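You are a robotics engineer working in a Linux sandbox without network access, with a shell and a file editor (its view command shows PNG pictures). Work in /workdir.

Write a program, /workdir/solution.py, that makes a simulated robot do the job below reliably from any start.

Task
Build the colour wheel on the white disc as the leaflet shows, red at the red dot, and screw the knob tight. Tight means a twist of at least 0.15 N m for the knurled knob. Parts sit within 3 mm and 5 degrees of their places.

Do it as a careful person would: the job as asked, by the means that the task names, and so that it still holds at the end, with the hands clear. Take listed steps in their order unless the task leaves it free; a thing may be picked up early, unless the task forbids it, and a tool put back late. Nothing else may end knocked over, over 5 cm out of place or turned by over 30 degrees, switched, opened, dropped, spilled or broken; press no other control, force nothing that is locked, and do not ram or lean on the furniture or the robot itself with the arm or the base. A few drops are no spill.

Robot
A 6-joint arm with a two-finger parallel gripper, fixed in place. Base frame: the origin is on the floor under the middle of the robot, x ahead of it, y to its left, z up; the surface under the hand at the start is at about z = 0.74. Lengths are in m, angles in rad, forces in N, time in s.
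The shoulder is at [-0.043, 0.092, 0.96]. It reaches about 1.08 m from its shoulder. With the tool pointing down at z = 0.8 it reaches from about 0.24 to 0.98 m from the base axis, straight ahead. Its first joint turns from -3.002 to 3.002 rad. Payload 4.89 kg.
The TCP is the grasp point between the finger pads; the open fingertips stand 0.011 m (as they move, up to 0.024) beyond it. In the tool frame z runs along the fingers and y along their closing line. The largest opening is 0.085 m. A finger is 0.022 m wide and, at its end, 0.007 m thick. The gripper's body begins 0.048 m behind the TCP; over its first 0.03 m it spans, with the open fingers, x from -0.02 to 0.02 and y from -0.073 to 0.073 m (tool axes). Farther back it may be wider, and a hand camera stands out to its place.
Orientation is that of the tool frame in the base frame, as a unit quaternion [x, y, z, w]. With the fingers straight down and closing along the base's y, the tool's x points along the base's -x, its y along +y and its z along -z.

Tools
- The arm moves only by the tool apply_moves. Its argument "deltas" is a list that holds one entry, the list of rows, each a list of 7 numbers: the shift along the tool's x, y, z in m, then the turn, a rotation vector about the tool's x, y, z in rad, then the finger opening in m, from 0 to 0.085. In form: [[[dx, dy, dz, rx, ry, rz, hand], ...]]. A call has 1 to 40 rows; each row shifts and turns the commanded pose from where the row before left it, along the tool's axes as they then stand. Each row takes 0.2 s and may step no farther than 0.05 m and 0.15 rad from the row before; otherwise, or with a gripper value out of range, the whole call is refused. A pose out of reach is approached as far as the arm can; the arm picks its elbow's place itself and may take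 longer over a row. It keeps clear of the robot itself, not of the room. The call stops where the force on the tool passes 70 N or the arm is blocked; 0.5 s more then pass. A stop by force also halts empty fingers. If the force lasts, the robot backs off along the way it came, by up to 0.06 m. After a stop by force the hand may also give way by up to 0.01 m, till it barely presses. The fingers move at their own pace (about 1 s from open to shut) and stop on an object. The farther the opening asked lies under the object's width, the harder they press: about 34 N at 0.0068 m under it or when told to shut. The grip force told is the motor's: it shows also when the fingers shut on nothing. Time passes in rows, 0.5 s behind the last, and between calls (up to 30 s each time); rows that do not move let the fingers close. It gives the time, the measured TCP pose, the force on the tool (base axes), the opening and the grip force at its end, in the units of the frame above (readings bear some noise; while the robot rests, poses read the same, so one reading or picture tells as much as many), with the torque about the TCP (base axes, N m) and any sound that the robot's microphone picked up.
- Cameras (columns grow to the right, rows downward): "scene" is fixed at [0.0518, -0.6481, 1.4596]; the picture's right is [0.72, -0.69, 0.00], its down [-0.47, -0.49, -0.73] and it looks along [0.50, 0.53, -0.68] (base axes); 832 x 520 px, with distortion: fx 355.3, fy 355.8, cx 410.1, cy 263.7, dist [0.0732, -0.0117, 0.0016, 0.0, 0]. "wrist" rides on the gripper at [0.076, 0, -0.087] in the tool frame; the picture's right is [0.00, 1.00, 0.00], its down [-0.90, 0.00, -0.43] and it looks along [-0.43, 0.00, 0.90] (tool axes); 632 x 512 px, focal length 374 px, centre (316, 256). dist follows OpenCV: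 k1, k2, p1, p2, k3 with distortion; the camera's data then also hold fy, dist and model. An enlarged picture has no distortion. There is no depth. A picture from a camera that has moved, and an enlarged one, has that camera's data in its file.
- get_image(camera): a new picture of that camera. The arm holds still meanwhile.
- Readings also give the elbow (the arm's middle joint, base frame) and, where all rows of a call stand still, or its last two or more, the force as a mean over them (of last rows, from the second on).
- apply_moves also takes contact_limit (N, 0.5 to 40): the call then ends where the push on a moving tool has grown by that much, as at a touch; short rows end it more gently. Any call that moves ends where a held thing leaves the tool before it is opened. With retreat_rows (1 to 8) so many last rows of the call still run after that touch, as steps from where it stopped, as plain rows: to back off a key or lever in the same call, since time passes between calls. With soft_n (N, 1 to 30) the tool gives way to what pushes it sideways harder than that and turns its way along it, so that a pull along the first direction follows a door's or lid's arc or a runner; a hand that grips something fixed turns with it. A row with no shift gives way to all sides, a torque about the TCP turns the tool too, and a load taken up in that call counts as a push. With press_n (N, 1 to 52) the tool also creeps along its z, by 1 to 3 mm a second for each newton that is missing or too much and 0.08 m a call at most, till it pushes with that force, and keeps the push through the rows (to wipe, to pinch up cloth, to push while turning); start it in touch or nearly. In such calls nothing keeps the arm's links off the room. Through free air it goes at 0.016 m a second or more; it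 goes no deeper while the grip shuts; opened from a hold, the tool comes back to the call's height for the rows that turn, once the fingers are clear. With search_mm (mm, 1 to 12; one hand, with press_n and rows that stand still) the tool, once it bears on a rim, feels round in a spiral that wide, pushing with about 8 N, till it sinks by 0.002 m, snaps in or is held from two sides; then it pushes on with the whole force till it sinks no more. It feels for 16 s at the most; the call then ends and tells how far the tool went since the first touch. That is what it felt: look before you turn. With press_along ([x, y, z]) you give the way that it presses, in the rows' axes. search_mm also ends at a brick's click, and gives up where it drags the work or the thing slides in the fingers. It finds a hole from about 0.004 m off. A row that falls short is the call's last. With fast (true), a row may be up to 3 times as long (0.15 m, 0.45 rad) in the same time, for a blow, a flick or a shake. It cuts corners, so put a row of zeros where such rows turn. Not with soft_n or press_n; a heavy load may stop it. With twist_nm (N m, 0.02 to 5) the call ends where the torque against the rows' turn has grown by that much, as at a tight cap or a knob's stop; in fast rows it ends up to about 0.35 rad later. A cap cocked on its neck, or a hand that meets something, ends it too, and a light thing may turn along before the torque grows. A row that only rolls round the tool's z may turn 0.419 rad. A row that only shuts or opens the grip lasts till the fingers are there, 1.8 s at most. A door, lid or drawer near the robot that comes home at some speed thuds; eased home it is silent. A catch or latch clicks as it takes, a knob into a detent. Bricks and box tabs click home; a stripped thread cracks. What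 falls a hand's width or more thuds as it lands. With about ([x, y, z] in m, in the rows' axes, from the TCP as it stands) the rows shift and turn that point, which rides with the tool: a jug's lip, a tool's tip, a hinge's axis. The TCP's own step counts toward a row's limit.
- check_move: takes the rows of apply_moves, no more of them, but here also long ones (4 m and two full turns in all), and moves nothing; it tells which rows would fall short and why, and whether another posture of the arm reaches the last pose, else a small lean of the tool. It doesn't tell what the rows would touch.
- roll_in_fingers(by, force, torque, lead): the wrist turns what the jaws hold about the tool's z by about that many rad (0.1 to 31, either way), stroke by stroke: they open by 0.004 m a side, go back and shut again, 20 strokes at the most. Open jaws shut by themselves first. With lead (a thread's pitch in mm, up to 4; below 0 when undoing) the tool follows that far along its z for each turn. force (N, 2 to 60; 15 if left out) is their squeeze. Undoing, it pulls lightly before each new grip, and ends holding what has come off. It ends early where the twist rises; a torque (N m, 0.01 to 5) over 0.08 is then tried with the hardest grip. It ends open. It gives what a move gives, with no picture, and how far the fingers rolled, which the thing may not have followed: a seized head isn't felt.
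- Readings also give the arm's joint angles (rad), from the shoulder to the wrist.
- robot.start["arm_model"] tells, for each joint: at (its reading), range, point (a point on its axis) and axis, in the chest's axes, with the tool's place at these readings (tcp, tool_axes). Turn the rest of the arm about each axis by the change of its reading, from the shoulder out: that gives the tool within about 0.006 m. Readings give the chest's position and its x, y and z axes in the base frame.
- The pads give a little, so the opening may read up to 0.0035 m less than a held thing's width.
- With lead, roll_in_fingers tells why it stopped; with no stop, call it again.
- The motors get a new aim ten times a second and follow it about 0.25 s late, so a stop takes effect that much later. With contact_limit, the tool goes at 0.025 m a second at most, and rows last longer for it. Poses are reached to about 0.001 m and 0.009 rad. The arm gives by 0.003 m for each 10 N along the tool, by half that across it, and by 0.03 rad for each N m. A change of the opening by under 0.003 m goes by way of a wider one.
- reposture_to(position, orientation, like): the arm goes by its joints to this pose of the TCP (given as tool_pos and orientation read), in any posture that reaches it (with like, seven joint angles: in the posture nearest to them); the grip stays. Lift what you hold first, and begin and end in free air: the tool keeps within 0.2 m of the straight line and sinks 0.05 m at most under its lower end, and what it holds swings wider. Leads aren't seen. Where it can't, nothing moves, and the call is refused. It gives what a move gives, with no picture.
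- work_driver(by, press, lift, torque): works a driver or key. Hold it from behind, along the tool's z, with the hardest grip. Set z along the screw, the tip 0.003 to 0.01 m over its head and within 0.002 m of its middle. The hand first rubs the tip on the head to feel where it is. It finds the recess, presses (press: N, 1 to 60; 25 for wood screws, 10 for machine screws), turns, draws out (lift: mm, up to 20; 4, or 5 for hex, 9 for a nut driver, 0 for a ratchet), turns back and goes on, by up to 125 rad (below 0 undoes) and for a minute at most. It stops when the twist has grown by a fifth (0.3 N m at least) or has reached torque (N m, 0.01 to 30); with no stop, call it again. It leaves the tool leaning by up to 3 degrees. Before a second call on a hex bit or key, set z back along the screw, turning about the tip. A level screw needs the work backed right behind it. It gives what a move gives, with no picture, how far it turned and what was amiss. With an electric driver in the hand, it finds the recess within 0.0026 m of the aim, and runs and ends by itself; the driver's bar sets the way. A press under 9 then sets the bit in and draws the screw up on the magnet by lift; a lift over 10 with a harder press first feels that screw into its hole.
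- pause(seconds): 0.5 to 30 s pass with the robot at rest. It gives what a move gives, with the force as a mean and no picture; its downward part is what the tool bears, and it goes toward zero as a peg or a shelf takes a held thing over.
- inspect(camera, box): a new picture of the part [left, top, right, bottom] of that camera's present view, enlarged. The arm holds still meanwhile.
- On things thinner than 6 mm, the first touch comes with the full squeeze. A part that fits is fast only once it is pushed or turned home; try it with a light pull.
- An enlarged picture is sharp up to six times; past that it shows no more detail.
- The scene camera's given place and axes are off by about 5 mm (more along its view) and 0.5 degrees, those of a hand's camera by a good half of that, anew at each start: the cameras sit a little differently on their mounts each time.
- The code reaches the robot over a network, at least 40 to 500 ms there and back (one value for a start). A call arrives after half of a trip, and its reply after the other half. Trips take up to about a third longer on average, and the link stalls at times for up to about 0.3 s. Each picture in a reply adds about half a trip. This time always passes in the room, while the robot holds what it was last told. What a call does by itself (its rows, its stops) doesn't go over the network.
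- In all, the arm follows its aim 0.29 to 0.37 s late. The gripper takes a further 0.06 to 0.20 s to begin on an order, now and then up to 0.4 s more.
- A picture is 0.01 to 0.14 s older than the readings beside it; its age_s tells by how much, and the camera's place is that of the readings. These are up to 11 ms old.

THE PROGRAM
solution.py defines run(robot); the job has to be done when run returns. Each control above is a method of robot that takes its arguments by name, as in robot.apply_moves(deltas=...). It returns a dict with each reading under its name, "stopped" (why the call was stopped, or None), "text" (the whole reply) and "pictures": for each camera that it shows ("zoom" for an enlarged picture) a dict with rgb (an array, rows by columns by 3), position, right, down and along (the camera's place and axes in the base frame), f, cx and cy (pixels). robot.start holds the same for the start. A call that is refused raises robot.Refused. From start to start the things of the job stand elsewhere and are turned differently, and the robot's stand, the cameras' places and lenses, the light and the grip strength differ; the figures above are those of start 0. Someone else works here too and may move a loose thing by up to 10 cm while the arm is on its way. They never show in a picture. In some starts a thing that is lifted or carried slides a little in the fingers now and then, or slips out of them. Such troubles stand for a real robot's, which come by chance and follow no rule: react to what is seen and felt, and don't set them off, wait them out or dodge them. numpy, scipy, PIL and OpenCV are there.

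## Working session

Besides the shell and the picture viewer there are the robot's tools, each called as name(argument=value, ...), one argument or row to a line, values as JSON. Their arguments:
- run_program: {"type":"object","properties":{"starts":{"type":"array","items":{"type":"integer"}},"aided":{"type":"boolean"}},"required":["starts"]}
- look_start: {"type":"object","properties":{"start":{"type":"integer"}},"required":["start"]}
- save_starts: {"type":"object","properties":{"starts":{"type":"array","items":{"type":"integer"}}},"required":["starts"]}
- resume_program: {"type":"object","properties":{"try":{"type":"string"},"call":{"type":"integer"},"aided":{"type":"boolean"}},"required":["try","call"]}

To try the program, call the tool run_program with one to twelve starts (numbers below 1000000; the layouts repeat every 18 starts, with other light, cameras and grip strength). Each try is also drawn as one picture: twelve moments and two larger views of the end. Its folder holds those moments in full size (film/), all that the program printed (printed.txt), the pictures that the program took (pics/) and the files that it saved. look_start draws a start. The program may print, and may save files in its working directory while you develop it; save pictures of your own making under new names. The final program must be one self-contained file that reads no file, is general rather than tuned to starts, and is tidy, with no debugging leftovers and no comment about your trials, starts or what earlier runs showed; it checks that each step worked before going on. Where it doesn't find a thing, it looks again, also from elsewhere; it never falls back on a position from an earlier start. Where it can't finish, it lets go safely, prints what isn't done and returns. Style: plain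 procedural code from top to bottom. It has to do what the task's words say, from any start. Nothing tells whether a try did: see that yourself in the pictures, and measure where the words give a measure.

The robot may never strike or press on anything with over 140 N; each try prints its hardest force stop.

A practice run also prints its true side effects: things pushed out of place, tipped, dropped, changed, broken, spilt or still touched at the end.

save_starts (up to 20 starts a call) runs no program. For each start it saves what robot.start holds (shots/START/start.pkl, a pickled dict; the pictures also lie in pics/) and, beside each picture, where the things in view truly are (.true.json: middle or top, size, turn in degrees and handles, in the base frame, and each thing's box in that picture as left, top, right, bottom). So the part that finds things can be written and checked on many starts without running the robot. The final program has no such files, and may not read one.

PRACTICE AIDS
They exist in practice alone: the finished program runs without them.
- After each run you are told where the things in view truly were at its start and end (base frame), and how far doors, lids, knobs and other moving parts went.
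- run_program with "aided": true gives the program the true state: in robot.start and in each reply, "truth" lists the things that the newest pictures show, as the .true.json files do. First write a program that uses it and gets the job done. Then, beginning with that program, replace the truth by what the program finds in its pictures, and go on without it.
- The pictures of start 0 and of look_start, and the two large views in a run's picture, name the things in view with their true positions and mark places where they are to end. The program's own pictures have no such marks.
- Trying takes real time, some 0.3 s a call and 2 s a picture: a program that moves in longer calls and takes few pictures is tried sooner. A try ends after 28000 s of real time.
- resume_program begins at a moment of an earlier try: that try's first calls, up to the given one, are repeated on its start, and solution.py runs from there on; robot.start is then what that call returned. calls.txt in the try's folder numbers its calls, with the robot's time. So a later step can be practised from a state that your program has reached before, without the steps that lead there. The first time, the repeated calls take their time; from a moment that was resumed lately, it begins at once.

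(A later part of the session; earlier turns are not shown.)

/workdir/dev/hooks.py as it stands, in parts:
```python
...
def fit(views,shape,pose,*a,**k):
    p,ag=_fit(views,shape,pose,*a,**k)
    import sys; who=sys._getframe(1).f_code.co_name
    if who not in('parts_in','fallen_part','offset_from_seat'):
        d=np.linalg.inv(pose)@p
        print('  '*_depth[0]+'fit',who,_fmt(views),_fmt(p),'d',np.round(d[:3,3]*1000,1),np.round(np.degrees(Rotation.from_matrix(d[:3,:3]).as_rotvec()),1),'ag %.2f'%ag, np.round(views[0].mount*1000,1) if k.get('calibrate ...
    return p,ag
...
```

run_program(
  starts=[0,1,2,3],
  aided=true,
)

```text
start 0: the program ran to its end; ended at 518 s after 210 calls; force stops 0; side effects: none; picture: runs/012_start0/film.png
truly, at the start (base frame, m): wheel disc middle [0.7, 0.375, 0.773], turned -45.0 degrees; red colour block middle [0.504, 0.168, 0.748], turned 89.0 degrees; orange colour block middle [0.457, 0.469, 0.748], turned -99.0 degrees; yellow colour block middle [0.896, 0.26, 0.748], turned -172.0 degrees; green colour block middle [0.375, 0.538, 0.748], turned 73.0 degrees; teal colour block middle [0.737, 0.152, 0.748], turned 7.0 degrees; blue colour block middle [0.568, 0.614, 0.748], turned -138.0 degrees; purple colour block middle [0.61, 0.516, 0.748], turned -124.0 degrees; pink colour block middle [0.843, 0.087, 0.748], turned -59.0 degrees; three-armed pointer middle [0.455, 0.277, 0.747], turned 49.0 degrees; knurled knob middle [0.618, 0.239, 0.748], turned 113.0 degrees
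truly, at the end (base frame, m): wheel disc middle [0.699, 0.379, 0.773], turned -44.0 degrees; red colour block middle [0.653, 0.332, 0.77], turned 136.0 degrees; orange colour block middle [0.633, 0.378, 0.77], turned 91.0 degrees; yellow colour block middle [0.651, 0.425, 0.77], turned 46.0 degrees; green colour block middle [0.697, 0.445, 0.77], turned 1.0 degrees; teal colour block middle [0.744, 0.426, 0.77], turned -44.0 degrees; blue colour block middle [0.765, 0.38, 0.77], turned -89.0 degrees; purple colour block middle [0.746, 0.333, 0.77], turned -134.0 degrees; pink colour block middle [0.7, 0.313, 0.77], turned -179.0 degrees; three-armed pointer middle [0.69, 0.369, 0.786], turned -44.0 degrees; knurled knob middle [0.699, 0.379, 0.801], turned 105.0 degrees; leaflet middle [0.923, 0.489, 0.873], turned -46.0 degrees; thumb nut middle [0.99, 0.078, 0.748], turned -45.0 degrees
.002, 0.001] | ft_force: [0.7, -0.5, 0.7] | mean force: [0.1, -0.12, -0.14] | ft_torque: [0.01, 0.01, 0.01] | width: 0.0413 | grasp_force: 0.0 | joint angles: [0.354, 0.764, 0.0, 1.351, 2.119, 1.573, 2.7] | elbow: [0.3332, 0.1067, 1.2677] | chest position: [-0.0, 0.0001, 0.96] | chest axes: [[1.0, 0.0, 0.0], [0.0, 1.0, 0.0], [0.0, 0.0, 1.0]] | fingers rolled: 15.708 | strokes: 6
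  ! t=514 <698.2 378.8 822.0 y-179.3 t0.4> F [-0.5, 0.2, -0.6] w 0.0413 the twist at the wrist rose to the torque asked for ['fingers rolled: 3.526', 'strokes: 4', 'stopped: the twist at the wrist rose to the torque asked for']
time: 514.1 | tool_pos: [0.6982, 0.3788, 0.822] | orientation: [-0.006, 1.0, -0.003, 0.002] | ft_force: [-0.5, 0.2, -0.6] | mean force: [0.09, 0.06, 0.03] | ft_torque: [0.02, -0.01, -0.02] | width: 0.0413 | grasp_force: 0.0 | joint angles: [0.356, 0.766, 0.0, 1.349, 2.115, 1.576, 0.344] | elbow: [0.3312, 0.1111, 1.2653] | chest position: [-0.0, 0.0001, 0.96] | chest axes: [[1.0, 0.0, 0.0], [0.0, 1.0, 0.0], [0.0, 0.0, 1.0]] | fingers rolled: 3.526 | strokes: 4 | stopped: the twist at the wrist rose to the torque asked for
fit fit_disc (V38) <698.4 378.7 739.8 y-134.0 t0.0> d [ 0.2 -0.5  0. ] [0.  0.  0.1] ag 1.00 
offset_from_seat (red) = (0.0003, 0.0028)
offset_from_seat (orange) = (0.0004, 0.0015)
offset_from_seat (yellow) = (0.0006, 0.0021)
offset_from_seat (green) = (0.0008, 0.0017)
offset_from_seat (teal) = (0.0014, 0.0008)
offset_from_seat (blue) = (0.0002, 0.0009)
offset_from_seat (purple) = (0.0011, 0.0044)
offset_from_seat (pink) = (0.0002, 0.0023)
offset_from_seat (pointer) = (0.0008, 0.0029)
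offset_from_seat (knob) = (0.0001, 0.0000)
[('red', (np.float64(0.00034775670974493764), np.float64(0.002768785556977349))), ('orange', (np.float64(0.0004327886717744247), np.float64(0.0015260037616595667))), ('yellow', (np.float64(0.0005775811866427382), np.float64(0.002061031502924582))), ('green', (np.float64(0.000806845278763622), np.float64(0.0016867279559766857))), ('teal', (np.float64(0.0014047001692135675), np.float64(0.0008211560891520087))), ('blue', (np.float64(0.00019837749760137662), np.float64(0.0008870872503372595))), ('purple', (np.float64(0.0010839724907405392), np.float64(0.004350887605820031))), ('pink', (np.float64(0.00023234465637822269), np.float64(0.0023325440547834475))), ('pointer', (np.float64(0.0008142259572504201), np.float64(0.0029424281242884653))), ('knob', (np.float64(5.875294434817529e-05), np.float64(0.0)))]
cpu 17 pictures 39

start 1: the program ran to its end; ended at 644 s after 265 calls; force stops 0; side effects: none; picture: runs/012_start1/film.png
truly, at the start (base frame, m): wheel disc middle [0.33, 0.66, 0.773], turned 0.0 degrees; red colour block middle [0.513, 0.625, 0.748], turned -105.0 degrees; orange colour block middle [0.155, 0.727, 0.748], turned 165.0 degrees; yellow colour block middle [0.588, 0.824, 0.748], turned 90.0 degrees; green colour block middle [0.058, 0.446, 0.748], turned -154.0 degrees; teal colour block middle [0.552, 0.498, 0.748], turned 87.0 degrees; blue colour block middle [0.011, 0.714, 0.748], turned -82.0 degrees; purple colour block middle [0.126, 0.574, 0.748], turned -88.0 degrees; pink colour block middle [0.654, 0.711, 0.748], turned -134.0 degrees; three-armed pointer middle [0.274, 0.451, 0.747], turned 67.0 degrees; knurled knob middle [0.44, 0.462, 0.748], turned 177.0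 degrees; brass spacer middle [0.745, 0.52, 0.746], turned -5.0 degrees; pressure block middle [0.745, 0.585, 0.747], turned 4.0 degrees; brass spacer middle [0.805, 0.52, 0.746], turned 5.0 degrees; pressure block middle [0.805, 0.585, 0.747], turned -4.0 degrees
truly, at the end (base frame, m): wheel disc middle [0.33, 0.659, 0.773], turned 0.0 degrees; red colour block middle [0.33, 0.593, 0.77], turned -180.0 degrees; orange colour block middle [0.283, 0.612, 0.77], turned 135.0 degrees; yellow colour block middle [0.264, 0.658, 0.77], turned 90.0 degrees; green colour block middle [0.283, 0.705, 0.77], turned 45.0 degrees; teal colour block middle [0.329, 0.725, 0.77], turned 0.0 degrees; blue colour block middle [0.376, 0.706, 0.77], turned -44.0 degrees; purple colour block middle [0.396, 0.659, 0.77], turned -90.0 degrees; pink colour block middle [0.376, 0.612, 0.77], turned -135.0 degrees; three-armed pointer middle [0.329, 0.646, 0.786], turned 1.0 degrees; knurled knob middle [0.33, 0.659, 0.801], turned -168.0 degrees; leaflet middle [0.314, 0.908, 0.873], turned 6.0 degrees; thumb nut middle [0.745, 0.655, 0.748], turned 0.0 degrees; pressure block middle [0.745, 0.585, 0.747], turned 4.0 degrees
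48, -0.004, -0.007] | ft_force: [-0.6, 0.8, 0.0] | mean force: [-0.07, 0.14, -0.05] | ft_torque: [-0.01, 0.02, 0.01] | width: 0.042 | grasp_force: 0.1 | joint angles: [0.986, 0.7, 0.0, 1.463, 2.161, 1.555, 2.717] | elbow: [0.2045, 0.2311, 1.2859] | chest position: [-0.0001, 0.0, 0.9601] | chest axes: [[1.0, 0.0, 0.0], [0.0, 1.0, 0.0], [0.0, 0.0, 1.0]] | fingers rolled: 15.882 | strokes: 6
  ! t=639 <329.5 658.4 824.0 y-152.5 t1.2> F [0.5, 0.3, 0.0] w 0.0423 the twist at the wrist rose to the torque asked for ['fingers rolled: 3.578', 'strokes: 4', 'stopped: the twist at the wrist rose to the torque asked for']
time: 639.0 | tool_pos: [0.3295, 0.6584, 0.824] | orientation: [-0.238, 0.971, 0.002, -0.01] | ft_force: [0.5, 0.3, 0.0] | mean force: [-0.11, -0.05, 0.06] | ft_torque: [0.01, -0.02, 0.02] | width: 0.0423 | grasp_force: 0.0 | joint angles: [0.988, 0.702, 0.0, 1.457, 2.149, 1.555, 0.506] | elbow: [0.2065, 0.233, 1.2811] | chest position: [-0.0001, 0.0, 0.9601] | chest axes: [[1.0, 0.0, 0.0], [0.0, 1.0, 0.0], [0.0, 0.0, 1.0]] | fingers rolled: 3.578 | strokes: 4 | stopped: the twist at the wrist rose to the torque asked for
fit fit_disc (V46) <329.9 658.6 739.9 y-89.5 t0.0> d [0.9 0.  0. ] [0.  0.  0.1] ag 1.00 
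offset_from_seat (red) = (0.0013, 0.0053)
offset_from_seat (orange) = (0.0006, 0.0030)
offset_from_seat (yellow) = (0.0006, 0.0017)
offset_from_seat (green) = (0.0008, 0.0026)
offset_from_seat (teal) = (0.0011, 0.0024)
offset_from_seat (blue) = (0.0006, 0.0047)
offset_from_seat (purple) = (0.0006, 0.0031)
offset_from_seat (pink) = (0.0002, 0.0032)
offset_from_seat (pointer) = (0.0003, 0.0034)
offset_from_seat (knob) = (0.0001, 0.0000)
[('red', (np.float64(0.0013100218598305212), np.float64(0.0052976942865852195))), ('orange', (np.float64(0.0005856455955267949), np.float64(0.003027074104935412))), ('yellow', (np.float64(0.0005814187617448163), np.float64(0.0017484311664732743))), ('green', (np.float64(0.0008072281053682809), np.float64(0.002550798893944606))), ('teal', (np.float64(0.00106711876373827), np.float64(0.002352018258182653))), ('blue', (np.float64(0.0005762315440786392), np.float64(0.004718835485452377))), ('purple', (np.float64(0.0005697021284085487), np.float64(0.003056847344077518))), ('pink', (np.float64(0.0001530305979119713), np.float64(0.0031914442086509176))), ('pointer', (np.float64(0.0003311851610108329), np.float64(0.0034389462600810106))), ('knob', (np.float64(0.00012439839143786385), np.float64(0.0)))]
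cpu 21 pictures 47

start 2: the program ran to its end; ended at 622 s after 258 calls; force stops 0; side effects: none; picture: runs/012_start2/film.png
truly, at the start (base frame, m): wheel disc middle [0.646, 0.397, 0.773], turned -41.0 degrees; red colour block middle [0.737, 0.221, 0.748], turned -62.0 degrees; orange colour block middle [0.506, 0.52, 0.748], turned -49.0 degrees; yellow colour block middle [0.853, 0.246, 0.748], turned 80.0 degrees; green colour block middle [0.393, 0.587, 0.748], turned -110.0 degrees; teal colour block middle [0.544, 0.174, 0.748], turned 145.0 degrees; blue colour block middle [0.535, 0.621, 0.748], turned 17.0 degrees; purple colour block middle [0.435, 0.453, 0.748], turned -28.0 degrees; pink colour block middle [0.82, 0.099, 0.748], turned -71.0 degrees; three-armed pointer middle [0.347, 0.294, 0.747], turned 156.0 degrees; knurled knob middle [0.45, 0.233, 0.748], turned 94.0 degrees; leaflet middle [0.819, 0.565, 0.873], turned -45.0 degrees
truly, at the end (base frame, m): wheel disc middle [0.641, 0.39, 0.773], turned -41.0 degrees; red colour block middle [0.598, 0.34, 0.77], turned 139.0 degrees; orange colour block middle [0.576, 0.385, 0.77], turned 94.0 degrees; yellow colour block middle [0.591, 0.433, 0.77], turned 49.0 degrees; green colour block middle [0.636, 0.455, 0.77], turned 4.0 degrees; teal colour block middle [0.684, 0.44, 0.77], turned -41.0 degrees; blue colour block middle [0.707, 0.395, 0.77], turned -86.0 degrees; purple colour block middle [0.691, 0.347, 0.77], turned -131.0 degrees; pink colour block middle [0.646, 0.324, 0.77], turned -176.0 degrees; three-armed pointer middle [0.654, 0.387, 0.786], turned 79.0 degrees; knurled knob middle [0.641, 0.39, 0.801], turned 100.0 degrees;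 leaflet middle [0.819, 0.565, 0.873], turned -45.0 degrees; thumb nut middle [0.919, 0.078, 0.748], turned -45.0 degrees
002] | ft_force: [0.3, 0.2, 0.2] | mean force: [-0.11, 0.04, -0.09] | ft_torque: [0.02, -0.01, -0.02] | width: 0.0413 | grasp_force: 0.1 | joint angles: [0.4, 0.675, 0.0, 1.52, 2.21, 1.574, 2.684] | elbow: [0.3016, 0.1088, 1.2909] | chest position: [-0.0001, 0.0001, 0.96] | chest axes: [[1.0, 0.0, 0.0], [0.0, 1.0, 0.0], [0.0, 0.0, 1.0]] | fingers rolled: 15.708 | strokes: 6
  ! t=618 <641.3 389.8 821.6 y-124.6 t0.8> F [-0.5, -0.1, 0.8] w 0.0413 the twist at the wrist rose to the torque asked for ['fingers rolled: 3.979', 'strokes: 4', 'stopped: the twist at the wrist rose to the torque asked for']
time: 617.9 | tool_pos: [0.6413, 0.3898, 0.8216] | orientation: [-0.465, 0.885, 0.001, 0.007] | ft_force: [-0.5, -0.1, 0.8] | mean force: [0.12, 0.13, 0.08] | ft_torque: [0.01, 0.03, -0.03] | width: 0.0413 | grasp_force: 0.1 | joint angles: [0.398, 0.675, 0.0, 1.522, 2.211, 1.569, -0.569] | elbow: [0.3005, 0.1074, 1.2931] | chest position: [-0.0001, 0.0001, 0.96] | chest axes: [[1.0, 0.0, 0.0], [0.0, 1.0, 0.0], [0.0, 0.0, 1.0]] | fingers rolled: 3.979 | strokes: 4 | stopped: the twist at the wrist rose to the torque asked for
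fit fit_disc (V43) <641.5 389.5 740.0 y-130.5 t0.0> d [ 0.4 -1.2  0. ] [ 0.   0.  -0.2] ag 1.00 
offset_from_seat (red) = (0.0000, 0.0049)
offset_from_seat (orange) = (0.0001, 0.0022)
offset_from_seat (yellow) = (0.0003, 0.0038)
offset_from_seat (green) = (0.0002, 0.0006)
offset_from_seat (teal) = (0.0017, 0.0007)
offset_from_seat (blue) = (0.0006, 0.0028)
offset_from_seat (purple) = (0.0017, 0.0000)
offset_from_seat (pink) = (0.0003, 0.0013)
offset_from_seat (pointer) = (0.0007, 0.0082)
offset_from_seat (knob) = (0.0002, 0.0000)
[('red', (np.float64(4.2308330438469856e-05), np.float64(0.004910076769470084))), ('orange', (np.float64(6.80386488972113e-05), np.float64(0.002189153110809805))), ('yellow', (np.float64(0.00029171191336985794), np.float64(0.003826659542252475))), ('green', (np.float64(0.00016190026164604782), np.float64(0.0005574692253254021))), ('teal', (np.float64(0.0017333862266271209), np.float64(0.0007054554281715752))), ('blue', (np.float64(0.000574511445971145), np.float64(0.0028363755267166724))), ('purple', (np.float64(0.0017274373259823907), np.float64(9.435691475712105e-06))), ('pink', (np.float64(0.00033206832661704806), np.float64(0.001328880585607095))), ('pointer', (np.float64(0.000673518214548229), np.float64(0.008208245645926482))), ('knob', (np.float64(0.0001701474380894587), np.float64(0.0)))]
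cpu 17 pictures 44

start 3: the program crashed; ended at 709 s after 479 calls; force stops 0; side effects: none; picture: runs/012_start3/film.png
truly, at the start (base frame, m): wheel disc middle [0.778, 0.479, 0.773], turned 134.0 degrees; red colour block middle [0.708, 0.15, 0.748], turned -29.0 degrees; orange colour block middle [0.527, 0.581, 0.748], turned -44.0 degrees; yellow colour block middle [0.82, 0.215, 0.748], turned -111.0 degrees; green colour block middle [0.413, 0.503, 0.748], turned -167.0 degrees; teal colour block middle [0.979, 0.248, 0.748], turned 153.0 degrees; blue colour block middle [0.612, 0.655, 0.748], turned -86.0 degrees; purple colour block middle [0.561, 0.401, 0.748], turned -45.0 degrees; pink colour block middle [0.941, 0.336, 0.748], turned 47.0 degrees; three-armed pointer middle [0.581, 0.264, 0.747], turned -77.0 degrees; knurled knob middle [0.724, 0.273, 0.748], turned 162.0 degrees
truly, at the end (base frame, m): wheel disc middle [0.778, 0.479, 0.773], turned 134.0 degrees; red colour block middle [0.826, 0.525, 0.77], turned -46.0 degrees; orange colour block middle [0.845, 0.478, 0.77], turned -91.0 degrees; yellow colour block middle [0.824, 0.431, 0.77], turned -136.0 degrees; green colour block middle [0.777, 0.413, 0.77], turned 179.0 degrees; teal colour block middle [0.731, 0.433, 0.77], turned 134.0 degrees; blue colour block middle [0.712, 0.48, 0.77], turned 89.0 degrees; purple colour block middle [0.592, 0.509, 0.748], turned 36.0 degrees; pink colour block middle [0.941, 0.336, 0.748], turned 47.0 degrees; three-armed pointer middle [0.581, 0.264, 0.747], turned -77.0 degrees; knurled knob middle [0.724, 0.273, 0.748], turned 162.0 degrees; leaflet middle [0.96, 0.636, 0.873], turned -45.0 degrees
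[]
    fit check_hold (V87) <717.2 506.2 790.3 y65.8 t0.4> d [0.2 0.2 0. ] [-0.  -0.  -0.2] ag 0.93 
    fit <genexpr> (V87) <717.2 506.1 790.4 y65.8 t0.5> d [0.1 0.2 0.1] [-0.  -0.2 -0.1] ag 0.92 
    fit <genexpr> (V87) <717.2 506.1 790.4 y65.9 t0.5> d [0.1 0.3 3.2] [ 0.1 -0.1 -0.1] ag 0.92 
    fit <genexpr> (V87) <717.2 506.1 790.4 y65.9 t0.5> d [0.1 0.2 6.2] [ 0.1 -0.1 -0.1] ag 0.92 
    fit fit_disc (V87) <778.2 479.1 739.9 y66.6 t0.0> d [0.1 0.1 0. ] [0.  0.  0.8] ag 0.96 
    ! t=694 <713.4 505.1 803.2 y-113.1 t0.6> F [0.4, 0.1, 1.2] w 0.0518 stopped in row 3: the force on the tool changed by as much as was asked; the commanded pose now lies on the ro []
    fit check_hold (V88) <717.7 505.4 790.1 y66.6 t0.3> d [-0.2 -0.4 -0. ] [0. 0. 0.] ag 0.94 
    fit <genexpr> (V88) <717.7 505.3 790.2 y66.5 t0.3> d [-0.3 -0.4  0.1] [ 0. -0.  0.] ag 0.94 
    fit <genexpr> (V88) <717.7 505.3 790.2 y66.5 t0.3> d [-0.3 -0.4  3.1] [ 0. -0.  0.] ag 0.94 
    fit <genexpr> (V88) <717.7 505.3 790.2 y66.5 t0.3> d [-0.2 -0.4  6.1] [ 0. -0.  0.] ag 0.94 
    fit fit_disc (V88) <778.1 479.0 739.9 y70.7 t0.0> d [-0.1  0.   0. ] [0. 0. 4.] ag 0.95 
    ! t=699 <711.5 501.5 803.2 y-109.3 t0.3> F [-0.6, 0.4, 0.3] w 0.0518 stopped in row 2: the force on the tool changed by as much as was asked; the commanded pose now lies on the ro []
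  put_in (purple) = False
  > set_aside () t=699
    free_spot () = <592.2 508.8 765.6 y-143.3 t0.5>
    ! t=706 <592.3 509.4 765.4 y-143.6 t0.3> F [-0.1, 0.9, 1.3] w 0.0518 stopped in row 15: the force on the tool changed by as much as was asked; the commanded pose now lies on the r []
    let_go <-32.4 118.9 -22.2 y-34.2 t0.2> [-0.1, 0.9, 1.3] tool tilt 0.3 roll -3
    > locate (purple) t=707
      parts_in (0.2800) = {purple:<592.0 509.7 739.9 y36.6 t0.0>}
cpu 43 pictures 90
Traceback (most recent call last):
  File "solution.py", line 1107, in run
    try: _run(robot)
         ~~~~^^^^^^^
  File "solution.py", line 1051, in run
    fit_part(job, name)
    ~~~~~~~~^^^^^^^^^^^
  File "solution.py", line 1074, in g
    try: r=f(*a,**k)
           ~^^^^^^^^
  File "solution.py", line 1029, in fit_part
    raise RuntimeError(f"the {name} part could not be put in its place")
RuntimeError: the purple part could not be put in its place
```

```bash
cd /workdir; sed -i "s/if who not in('parts_in','fallen_part','offset_from_seat'):/if who not in('parts_in','fallen_part','offset_from_seat','<genexpr>'):/" dev/hooks.py; grep -v "genexpr" runs/012_start3/printed.txt | cut -c1-190 | sed 's/stopped in row \([0-9]*\): the force on the tool changed.*/touch \1/' | head -150
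```

```text
> calibrate () t=0
  > find_disc () t=0
      fit fit_disc (V0) <776.4 478.2 738.9 y44.1 t0.2> d [ 0.4 -0.2 -1.1] [0.2 0.1 0.1] ag 0.99 
    disc_in () = <776.0 478.0 740.0 y44.0 t0.0>
  find_disc () = V0
    ! t=13 <696.7 425.7 785.8 y113.9 t0.2> F [0.1, -0.6, 0.2] w 0.0 touch 16
  touch_down (0.7620, 1.5708) = 0.7619
  fit fit_disc (V0, V1, V2, V3, V4) <778.1 479.1 739.9 y44.1 t0.0> d [ 2.3 -0.7  0. ] [0.  0.  0.1] ag 0.96 [ 0.8  2.3 -0.6  0.1 -1.5 -1.9]
> survey () t=27
  find_leaflet () = leaflet {frame:<778.1 479.1 739.9 y44.0 t0.0>, front:0.1475, left:0.1213, right:-0.2553}
  parts_in (0.4200) = {blue:<611.4 655.2 739.9 y-85.8 t0.0>, teal:<979.3 247.8 739.9 y153.3 t0.0>, yellow:<820.5 213.6 739.9 y-110.6 t0.0>, red:<708.2 149.0 739.9 y-29.0 t0.0>, orange:<526.7
  parts_in (0.4200) = {pink:<941.4 336.9 739.9 y46.9 t0.0>}
  parts_in (0.4200) = {}
  parts_in (0.4200) = {}
  parts_in (0.4200) = {green:<412.9 503.1 739.9 y-167.0 t0.0>}
> fit_part (red) t=48
  > pick_up (red) t=48
    plan_grip (red) = ((0, (0, 0), 0, 0.0520, 0.0630, 0.0040, True), 0.0000, True)
    fit pick_up (V10) <708.6 150.0 739.9 y-29.2 t0.0> d [-0.2  1.   0. ] [ 0.   0.  -0.2] ag 0.99 
  pick_up (red) = True
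  > put_in (red) t=59
    fit check_hold (V11) <828.2 524.9 788.7 y-45.3 t2.2> d [0.1 0.5 0. ] [ 0.  -0.   0.9] ag 0.88 
    fit fit_disc (V11) <778.3 479.1 739.9 y44.1 t0.0> d [ 0.2 -0.1  0. ] [ 0.  0. -0.] ag 0.97 
    let_go <0.6 0.3 0.7 y0.1 t1.3> [2.3, 3.1, 4.2] tool tilt 1.3 roll 73
  put_in (red) = True
  fit fit_disc (V12) <778.2 479.1 739.9 y44.1 t0.0> d [-0.1  0.1  0. ] [ 0.  0. -0.] ag 0.98 
  offset_from_seat (red) = (0.0003, 0.0009)
> fit_part (orange) t=78
  > pick_up (orange) t=78
    plan_grip (orange) = ((0, (0, 0), 3.1416, 0.0520, 0.0630, 0.0040, True), 0.0000, True)
    fit pick_up (V13) <527.0 581.3 739.9 y-43.7 t0.0> d [0.  0.3 0. ] [0. 0. 0.] ag 0.97 
  pick_up (orange) = True
  > put_in (orange) t=89
    fit check_hold (V14) <842.9 477.5 789.6 y-90.8 t0.7> d [ 0.6 -0.7  0. ] [-0. -0. -0.] ag 0.91 
    fit fit_disc (V14) <777.8 478.9 739.9 y44.2 t0.0> d [-0.4  0.2  0. ] [0. 0. 0.] ag 0.98 
    let_go <-0.4 0.1 -0.6 y-0.1 t0.2> [-2.6, 2.2, 0.7] tool tilt 0.6 roll -66
  put_in (orange) = True
  fit fit_disc (V15) <778.2 479.2 739.9 y44.1 t0.0> d [ 0.5 -0.   0. ] [ 0.  0. -0.] ag 0.98 
  offset_from_seat (orange) = (0.0005, 0.0056)
> fit_part (yellow) t=108
  > pick_up (yellow) t=108
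    plan_grip (yellow) = ((0, (0, 0), 3.1416, 0.0520, 0.0630, 0.0040, True), 0.0000, True)
    fit pick_up (V16) <820.4 215.2 739.9 y-110.5 t0.0> d [-1.4 -0.6  0. ] [0.  0.  0.1] ag 0.98 
  pick_up (yellow) = True
  > put_in (yellow) t=120
    fit check_hold (V17) <823.8 430.9 790.6 y-135.5 t0.1> d [-0.3 -0.1  0. ] [-0.  -0.   0.4] ag 1.00 
    fit fit_disc (V17) <778.4 479.1 739.9 y44.1 t0.0> d [ 0.  -0.3  0. ] [ 0.  0. -0.] ag 0.95 
    let_go <-0.2 0.1 -0.1 y0.0 t0.1> [1.1, 2.0, 5.4] tool tilt 0.4 roll -23
  put_in (yellow) = True
  fit fit_disc (V18) <778.2 479.0 739.9 y44.1 t0.0> d [-0.2  0.1  0. ] [ 0.  0. -0.] ag 0.98 
  offset_from_seat (yellow) = (0.0000, 0.0025)
> fit_part (green) t=139
  > pick_up (green) t=139
    plan_grip (green) = ((0, (0, 0), 3.1416, 0.0520, 0.0630, 0.0040, True), 0.0000, True)
    fit pick_up (V19) <413.5 503.0 739.9 y-166.9 t0.0> d [-0.5  0.2  0. ] [0.  0.  0.1] ag 0.99 
  pick_up (green) = True
  > put_in (green) t=150
    fit check_hold (V20) <776.5 411.2 788.7 y179.4 t0.2> d [ 0.6 -0.3 -0. ] [-0.   0.   0.4] ag 0.94 
    fit fit_disc (V20) <778.0 479.0 739.9 y44.1 t0.0> d [-0.1  0.2  0. ] [0. 0. 0.] ag 0.98 
    let_go <-0.5 -0.1 0.1 y-0.2 t0.1> [-0.9, -0.2, 2.1] tool tilt 0.4 roll 22
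  put_in (green) = True
  fit fit_disc (V21) <778.0 479.1 739.9 y44.0 t0.0> d [0.  0.1 0. ] [ 0.   0.  -0.1] ag 0.98 
  offset_from_seat (green) = (0.0011, 0.0001)
> fit_part (teal) t=167
  > pick_up (teal) t=167
    plan_grip (teal) = ((0, (0, 0), 3.1416, 0.0520, 0.0630, 0.0040, True), 0.2094, False)
    fit pick_up (V22) <979.1 248.1 739.9 y153.4 t0.0> d [ 0.3 -0.2  0. ] [0.  0.  0.1] ag 0.99 
  pick_up (teal) = False
  > set_aside () t=179
    free_spot () = <910.4 209.7 766.3 y151.9 t12.3>
    ! t=184 <910.9 209.7 766.5 y151.8 t12.3> F [0.7, -0.3, 0.7] w 0.0521 touch 6
    let_go <-288.3 24.2 -21.8 y18.0 t0.1> [0.7, -0.3, 0.7] tool tilt 12.3 roll 35
    > locate (teal) t=185
      parts_in (0.2800) = {teal:<912.7 208.7 739.9 y151.9 t0.0>, pink:<941.4 336.9 739.9 y46.8 t0.0>}
  > pick_up (teal) t=189
    plan_grip (teal) = ((0, (0, 0), 3.1416, 0.0520, 0.0630, 0.0040, True), 0.0000, True)
    fit pick_up (V24) <912.8 208.6 739.9 y151.9 t0.0> d [-0.1  0.1  0. ] [0. 0. 0.] ag 0.98 
  pick_up (teal) = True
  > put_in (teal) t=199
    fit check_hold (V25) <730.0 432.4 790.6 y134.4 t0.3> d [-0.2 -0.1  0. ] [-0.   0.   0.1] ag 0.99 
    fit fit_disc (V25) <778.2 479.2 739.9 y44.1 t0.0> d [ 0.2 -0.1  0. ] [0.  0.  0.1] ag 0.99 
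    let_go <-0.3 -0.0 0.1 y-0.1 t0.1> [-1.8, -0.9, 4.5] tool tilt 0.3 roll 69
  put_in (teal) = True
  fit fit_disc (V26) <778.1 478.8 739.9 y44.0 t0.0> d [-0.3 -0.1  0. ] [ 0.   0.  -0.1] ag 0.97 
  offset_from_seat (teal) = (0.0003, 0.0002)
> fit_part (blue) t=219
  > pick_up (blue) t=219
    plan_grip (blue) = ((0, (0, 0), 3.1416, 0.0520, 0.0630, 0.0040, True), 0.0000, True)
    fit pick_up (V27) <611.7 655.5 739.9 y-85.8 t0.0> d [-0.2  0.3  0. ] [0.  0.  0.1] ag 0.98 
  pick_up (blue) = True
  > put_in (blue) t=229
    fit check_hold (V28) <712.5 480.4 790.0 y89.3 t0.4> d [ 0.3 -0.1  0. ] [-0.  -0.   0.2] ag 0.99 
    fit fit_disc (V28) <778.2 478.8 739.9 y44.1 t0.0> d [ 0.  -0.1  0. ] [0.  0.  0.1] ag 0.99 
    ! t=244 <712.9 479.6 791.0 y89.4 t0.3> F [0.0, -1.1, 0.5] w 0.052 touch 8
    > feel_down (blue) t=244
      ! t=247 <712.4 479.3 785.0 y89.2 t0.1> F [-0.1, 0.3, 0.9] w 0.052 stopped in row 5: it sank and bears again, or is held from two sides; the commanded pose is now the measured o ['the t
    let_go <-0.4 -0.2 -0.2 y0.1 t0.1> [-0.1, 0.3, 0.9] tool tilt 0.1 roll 118
  put_in (blue) = True
  fit fit_disc (V29) <778.2 479.1 739.9 y43.9 t0.0> d [0.3 0.3 0. ] [ 0.   0.  -0.1] ag 0.98 
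  offset_from_seat (blue) = (0.0002, 0.0057)
> fit_part (purple) t=254
  > pick_up (purple) t=254
    plan_grip (purple) = ((0, (0, 0), 0, 0.0520, 0.0630, 0.0040, True), 0.0000, True)
    fit pick_up (V30) <561.8 401.0 739.9 y-44.6 t0.0> d [0.8 0.3 0. ] [0.  0.  0.1] ag 1.00 
  pick_up (purple) = True
  > put_in (purple) t=266
    fit check_hold (V31) <732.0 526.2 789.8 y44.0 t0.3> d [0.2 0.2 0. ] [-0.   0.   0.2] ag 0.97 
    fit fit_disc (V31) <778.3 479.1 739.9 y47.4 t0.0> d [-0.  -0.1  0. ] [0.  0.  3.4] ag 0.89 
    ! t=274 <726.3 526.0 803.0 y-132.9 t0.7> F [0.3, 0.1, 0.2] w 0.0521 touch 2
    fit check_hold (V32) <729.7 523.4 789.9 y48.3 t0.5> d [-0.2  0.3  0. ] [ 0.  -0.   0.4] ag 0.94 
    fit fit_disc (V32) <778.3 479.0 739.9 y50.9 t0.0> d [ 0.  -0.1  0. ] [0.  0.  3.5] ag 0.93 
    ! t=280 <724.3 522.9 803.1 y-129.6 t0.6> F [0.7, 1.5, 1.3] w 0.0521 touch 3
    fit check_hold (V33) <727.0 520.8 789.4 y50.1 t0.4> d [-0.1 -0.2  0. ] [-0.   0.  -0.4] ag 0.97 
    fit fit_disc (V33) <778.2 479.0 739.9 y51.2 t0.0> d [-0.1  0.1  0. ] [0.  0.  0.4] ag 0.89 
    ! t=285 <723.7 522.3 803.1 y-129.0 t0.6> F [-0.1, -0.4, -0.1] w 0.0521 touch 3
  put_in (purple) = False
  > set_aside () t=285
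    free_spot () = <612.6 568.7 765.1 y-161.5 t0.3>
    ! t=292 <612.3 568.8 765.0 y-161.4 t0.1> F [-0.2, 0.4, 0.7] w 0.0521 touch 15
    let_go <-33.2 119.6 -22.1 y-32.4 t0.3> [-0.2, 0.4, 0.7] tool tilt 0.1 roll 17
    > locate (purple) t=293
      parts_in (0.2800) = {purple:<612.2 568.7 739.9 y18.7 t0.0>}
  > pick_up (purple) t=297
    plan_grip (purple) = ((0, (0, 0), 0, 0.0520, 0.0630, 0.0040, True), 0.0000, True)
    fit pick_up (V35) <612.3 568.9 739.9 y18.8 t0.0> d [0.2 0.1 0. ] [0. 0. 0.] ag 0.98 
  pick_up (purple) = True
  > put_in (purple) t=307
    fit check_hold (V36) <727.6 520.9 789.4 y51.3 t0.2> d [0.4 0.3 0. ] [0.  0.  0.2] ag 0.97 
    fit fit_disc (V36) <778.1 478.9 739.9 y55.2 t0.0> d [-0.1  0.   0. ] [0.  0.  3.9] ag 0.91 
    ! t=314 <720.7 518.3 802.6 y-125.0 t0.5> F [-0.2, -0.5, 0.2] w 0.052 touch 3
    fit check_hold (V37) <724.0 516.9 790.0 y55.2 t0.5> d [0.  0.1 0. ] [ 0. -0. -0.] ag 0.95 
    fit fit_disc (V37) <778.1 479.1 739.9 y54.1 t0.0> d [0.1 0.1 0. ] [ 0.  0. -1.] ag 0.94 
    ! t=319 <721.2 519.6 802.6 y-125.9 t0.4> F [0.6, 0.2, 0.3] w 0.052 touch 2
    fit check_hold (V38) <724.5 516.9 790.0 y54.4 t0.1> d [-0.1  0.1  0. ] [ 0.  -0.   0.1] ag 0.93 
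    fit fit_disc (V38) <778.2 479.0 739.9 y55.1 t0.0> d [-0.1 -0.1  0. ] [0.  0.  0.9] ag 0.94 
    ! t=325 <721.3 518.6 802.6 y-125.4 t0.4> F [0.6, -0.9, 0.5] w 0.052 touch 2
  put_in (purple) = False
  > set_aside () t=325
    free_spot () = <612.6 568.2 764.8 y-157.9 t0.4>
    ! t=332 <613.4 568.6 764.8 y-158.0 t0.4> F [-1.3, -0.4, 0.4] w 0.052 touch 15
    let_go <-19.8 120.6 -22.0 y-32.8 t0.1> [-1.3, -0.4, 0.4] tool tilt 0.4 roll 14
    > locate (purple) t=333
      parts_in (0.2800) = {purple:<613.0 569.2 739.9 y22.1 t0.0>}
  > pick_up (purple) t=335
    plan_grip (purple) = ((0, (0, 0), 0, 0.0520, 0.0630, 0.0040, True), 0.0000, True)
    fit pick_up (V40) <613.6 569.2 739.9 y22.1 t0.0> d [ 0.6 -0.3  0. ] [0. 0. 0.] ag 0.97 
  pick_up (purple) = True
  > put_in (purple) t=347
    fit check_hold (V41) <722.8 516.9 789.0 y55.5 t0.1> d [0.1 0.5 0. ] [-0.  -0.   0.7] ag 0.89 
    fit fit_disc (V41) <778.2 478.9 739.9 y55.0 t0.0> d [-0. -0.  0.] [ 0.   0.  -0.1] ag 0.91 
```

```bash
cd /workdir; cat > dev/sl.sh <<'E'
# short log: sl.sh file
grep -v "genexpr\|^time:\|^\[(" $1 | sed 's/stopped in row \([0-9]*\): the force on the tool changed.*/touch \1/; s/stopped in row [0-9]*: it sank and bears again.*first touch/sank/; s/ 7[34][09]\.[0-9] y/ y/g; s/ t0\.0>/>/g' | cut -c1-${2:-170}
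E
for s in 0 2; do echo == $s; sh dev/sl.sh runs/012_start$s/printed.txt | sed -n '/fit_part (pointer)/,/tighten/p;/tighten/,+4p'; done; for s in 0 1 2; do echo == $s; sh dev/sl.sh runs/012_start$s/printed.txt | grep "False\|slip\|did not\|does not\|locate\|sank\|fit_part"; done
```

```text
== 0
> fit_part (pointer) t=299
  > pick_up (pointer) t=299
    plan_grip (pointer) = ((0.0000, (0, 0), 0.0000, 0.0220, 0.0340, 0.0058, True), 0.0000, True)
    fit pick_up (V33) <444.6 285.8 y79.3> d [0.4 0.1 0. ] [ 0.  0. -0.] ag 0.98 
  pick_up (pointer) = True
  > put_in (pointer) t=310
    fit check_hold (V34) <698.7 379.3 818.5 y-13.5 t0.1> d [ 0.1 -0.2  0. ] [-0.  -0.   0.4] ag 0.86 
    fit fit_disc (V34) <699.0 378.4 y-134.0> d [0.1 0.5 0. ] [ 0.  0. -0.] ag 0.99 
    let_go <-0.4 0.5 -0.5 y120.0 t0.1> [0.6, 0.2, 2.1] tool tilt 0.1 roll 35
  put_in (pointer) = True
  fit fit_disc (V35) <698.4 378.6 y-134.0> d [ 0.2 -0.6  0. ] [0. 0. 0.] ag 1.00 
  offset_from_seat (pointer) = (0.0008, 0.0033)
> fit_part (knob) t=326
  > pick_up (knob) t=326
    plan_grip (knob) = ((0, (0, 0), 0.0000, 0.0275, 0.0400, 0.0030, True), 0.0000, True)
    fit pick_up (V36) <618.1 239.3 y0.0> d [0.2 0.1 0. ] [0. 0. 0.] ag 0.61 
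  pick_up (knob) = True
  > put_in (knob) t=335
    fit check_hold (V37) <699.3 379.0 818.2 y15.7 t0.2> d [-0.3  0.   0. ] [ 0.  0. -0.] ag 0.76 
    fit fit_disc (V37) <698.9 378.5 y-134.0> d [-0.3  0.5  0. ] [ 0.   0.  -0.1] ag 1.00 
    ! t=346 <699.2 379.0 825.2 y-164.3 t0.2> F [-0.1, 1.3, 0.2] w 0.0275 touch 9
    let_go <-0.0 -0.4 5.2 y149.8 t0.1> [-0.1, 1.3, 0.2] tool tilt 0.2 roll 5
  put_in (knob) = True
> tighten () t=347
> tighten () t=347
  ! t=414 <699.5 378.3 823.1 y45.4 t0.2> F [0.4, 1.1, 1.2] w 0.0416  ['fingers rolled: 18.326', 'strokes: 7']
  ! t=479 <698.3 378.6 822.5 y45.5 t0.3> F [0.7, -0.5, 0.7] w 0.0413  ['fingers rolled: 15.708', 'strokes: 6']
  ! t=514 <698.2 378.8 822.0 y-179.3 t0.4> F [-0.5, 0.2, -0.6] w 0.0413 the twist at the wrist rose to the torque asked for ['fingers rolled: 3.526', 'strokes: 4', 'stopp
fit fit_disc (V38) <698.4 378.7 y-134.0> d [ 0.2 -0.5  0. ] [0.  0.  0.1] ag 1.00 
== 2
> fit_part (pointer) t=377
  > pick_up (pointer) t=377
    plan_grip (pointer) = ((0.0000, (0, 0), 0.0000, 0.0220, 0.0340, 0.0058, True), 0.0000, True)
    fit pick_up (V36) <342.1 282.1 y66.6> d [0.6 0.3 0. ] [ 0.   0.  -1.5] ag 0.98 
  pick_up (pointer) = True
  > put_in (pointer) t=390
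    ! t=394 <536.5 350.0 847.4 y-163.6 t0.7> F [0.7, -0.3, -0.9] w 0.01 stopped in row 10: the held thing left the tool; the commanded pose is now the measured one []
the pointer part slipped out of the fingers
  put_in (pointer) = False
  > locate (pointer) t=395
    parts_in (0.2800) = {pointer:<431.4 310.7 y45.3>, knob:<450.2 232.2 y0.0>}
  > pick_up (pointer) t=397
    plan_grip (pointer) = ((0.0000, (0, 0), 0.0000, 0.0220, 0.0340, 0.0058, True), 0.0000, True)
    fit pick_up (V38) <431.4 311.0 y46.2> d [0.2 0.3 0. ] [0.  0.  0.9] ag 0.96 
  pick_up (pointer) = True
  > put_in (pointer) t=406
    fit check_hold (V39) <641.5 391.2 817.6 y-10.3 t0.1> d [ 0.4 -0.4  0. ] [ 0.  -0.   0.1] ag 0.88 
    fit fit_disc (V39) <642.7 388.8 y-130.2> d [0.  0.2 0. ] [0.  0.  0.1] ag 0.99 
    let_go <-0.1 0.8 -0.3 y119.7 t0.1> [-1.2, -0.9, 4.4] tool tilt 0.6 roll 33
  put_in (pointer) = True
  fit fit_disc (V40) <642.7 388.8 y-130.3> d [ 0.1 -0.   0. ] [ 0.   0.  -0.1] ag 1.00 
  offset_from_seat (pointer) = (0.0007, 0.0075)
> fit_part (knob) t=425
  > pick_up (knob) t=425
    plan_grip (knob) = ((0, (0, 0), 0.0000, 0.0275, 0.0400, 0.0030, True), 0.0000, True)
    fit pick_up (V41) <450.1 232.5 y0.0> d [-0.   0.3  0. ] [0. 0. 0.] ag 0.71 
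  pick_up (knob) = True
  > put_in (knob) t=437
    fit check_hold (V42) <644.4 388.1 821.2 y19.8 t0.4> d [ 0.1 -0.5  0. ] [ 0. -0.  0.] ag 0.86 
    fit fit_disc (V42) <642.7 389.0 y-130.3> d [-0.2 -0.1  0. ] [ 0.  0. -0.] ag 0.98 
    ! t=450 <642.5 389.6 825.0 y-160.7 t0.6> F [1.1, 3.0, -0.4] w 0.0272 touch 9
    let_go <-0.1 -0.4 5.2 y149.7 t0.5> [1.1, 3.0, -0.4] tool tilt 0.6 roll 3
  put_in (knob) = True
> tighten () t=451
> tighten () t=451
  ! t=518 <641.9 389.7 822.7 y49.0 t0.5> F [-0.2, -0.1, -0.1] w 0.0413  ['fingers rolled: 18.326', 'strokes: 7']
  ! t=582 <641.2 389.6 821.6 y49.0 t0.8> F [0.3, 0.2, 0.2] w 0.0413  ['fingers rolled: 15.708', 'strokes: 6']
  ! t=618 <641.3 389.8 821.6 y-124.6 t0.8> F [-0.5, -0.1, 0.8] w 0.0413 the twist at the wrist rose to the torque asked for ['fingers rolled: 3.979', 'strokes: 4', 'stopp
fit fit_disc (V43) <641.5 389.5 y-130.5> d [ 0.4 -1.2  0. ] [ 0.   0.  -0.2] ag 1.00 
== 0
> fit_part (red) t=47
> fit_part (orange) t=74
> fit_part (yellow) t=110
> fit_part (green) t=160
> fit_part (teal) t=185
> fit_part (blue) t=214
> fit_part (purple) t=241
> fit_part (pink) t=268
> fit_part (pointer) t=299
> fit_part (knob) t=326
== 1
> fit_part (red) t=53
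> fit_part (orange) t=86
      ! t=116 <283.8 613.1 785.8 y-45.2 t0.3> F [0.4, 0.2, 0.3] w 0.052 sank: [-0.0005, 0.0, -0.006]']
> fit_part (yellow) t=123
    plan_grip (yellow) = ((0, (0, 0), 0, 0.0520, 0.0630, 0.0040, True), 0.3142, False)
  pick_up (yellow) = False
    > locate (yellow) t=144
> fit_part (green) t=183
> fit_part (teal) t=222
> fit_part (blue) t=253
      ! t=283 <375.7 705.5 786.4 y-44.6 t0.5> F [0.0, -0.3, 1.2] w 0.052 sank: [-0.0005, -0.0016, 0.0]']
> fit_part (purple) t=290
> fit_part (pink) t=325
      ! t=358 <370.7 608.3 793.2 y-136.1 t1.0> F [0.5, 0.8, 0.9] w 0.0521 sank: [-0.0003, 0.0012, -0.0048]']
  put_in (pink) = False
    > locate (pink) t=388
> fit_part (pointer) t=419
> fit_part (knob) t=448
== 2
> fit_part (red) t=47
> fit_part (orange) t=124
> fit_part (yellow) t=161
      ! t=188 <592.2 432.3 787.2 y-130.8 t0.3> F [0.5, 0.0, 0.7] w 0.0521 sank: [-0.0002, -0.0007, -0.006]']
> fit_part (green) t=193
      ! t=228 <636.8 454.8 786.6 y4.4 t0.5> F [-0.7, -1.0, 1.3] w 0.052 sank: [-0.0025, -0.0011, -0.0079]']
> fit_part (teal) t=237
> fit_part (blue) t=274
> fit_part (purple) t=306
> fit_part (pink) t=344
> fit_part (pointer) t=377
the pointer part slipped out of the fingers
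  put_in (pointer) = False
  > locate (pointer) t=395
> fit_part (knob) t=425
```

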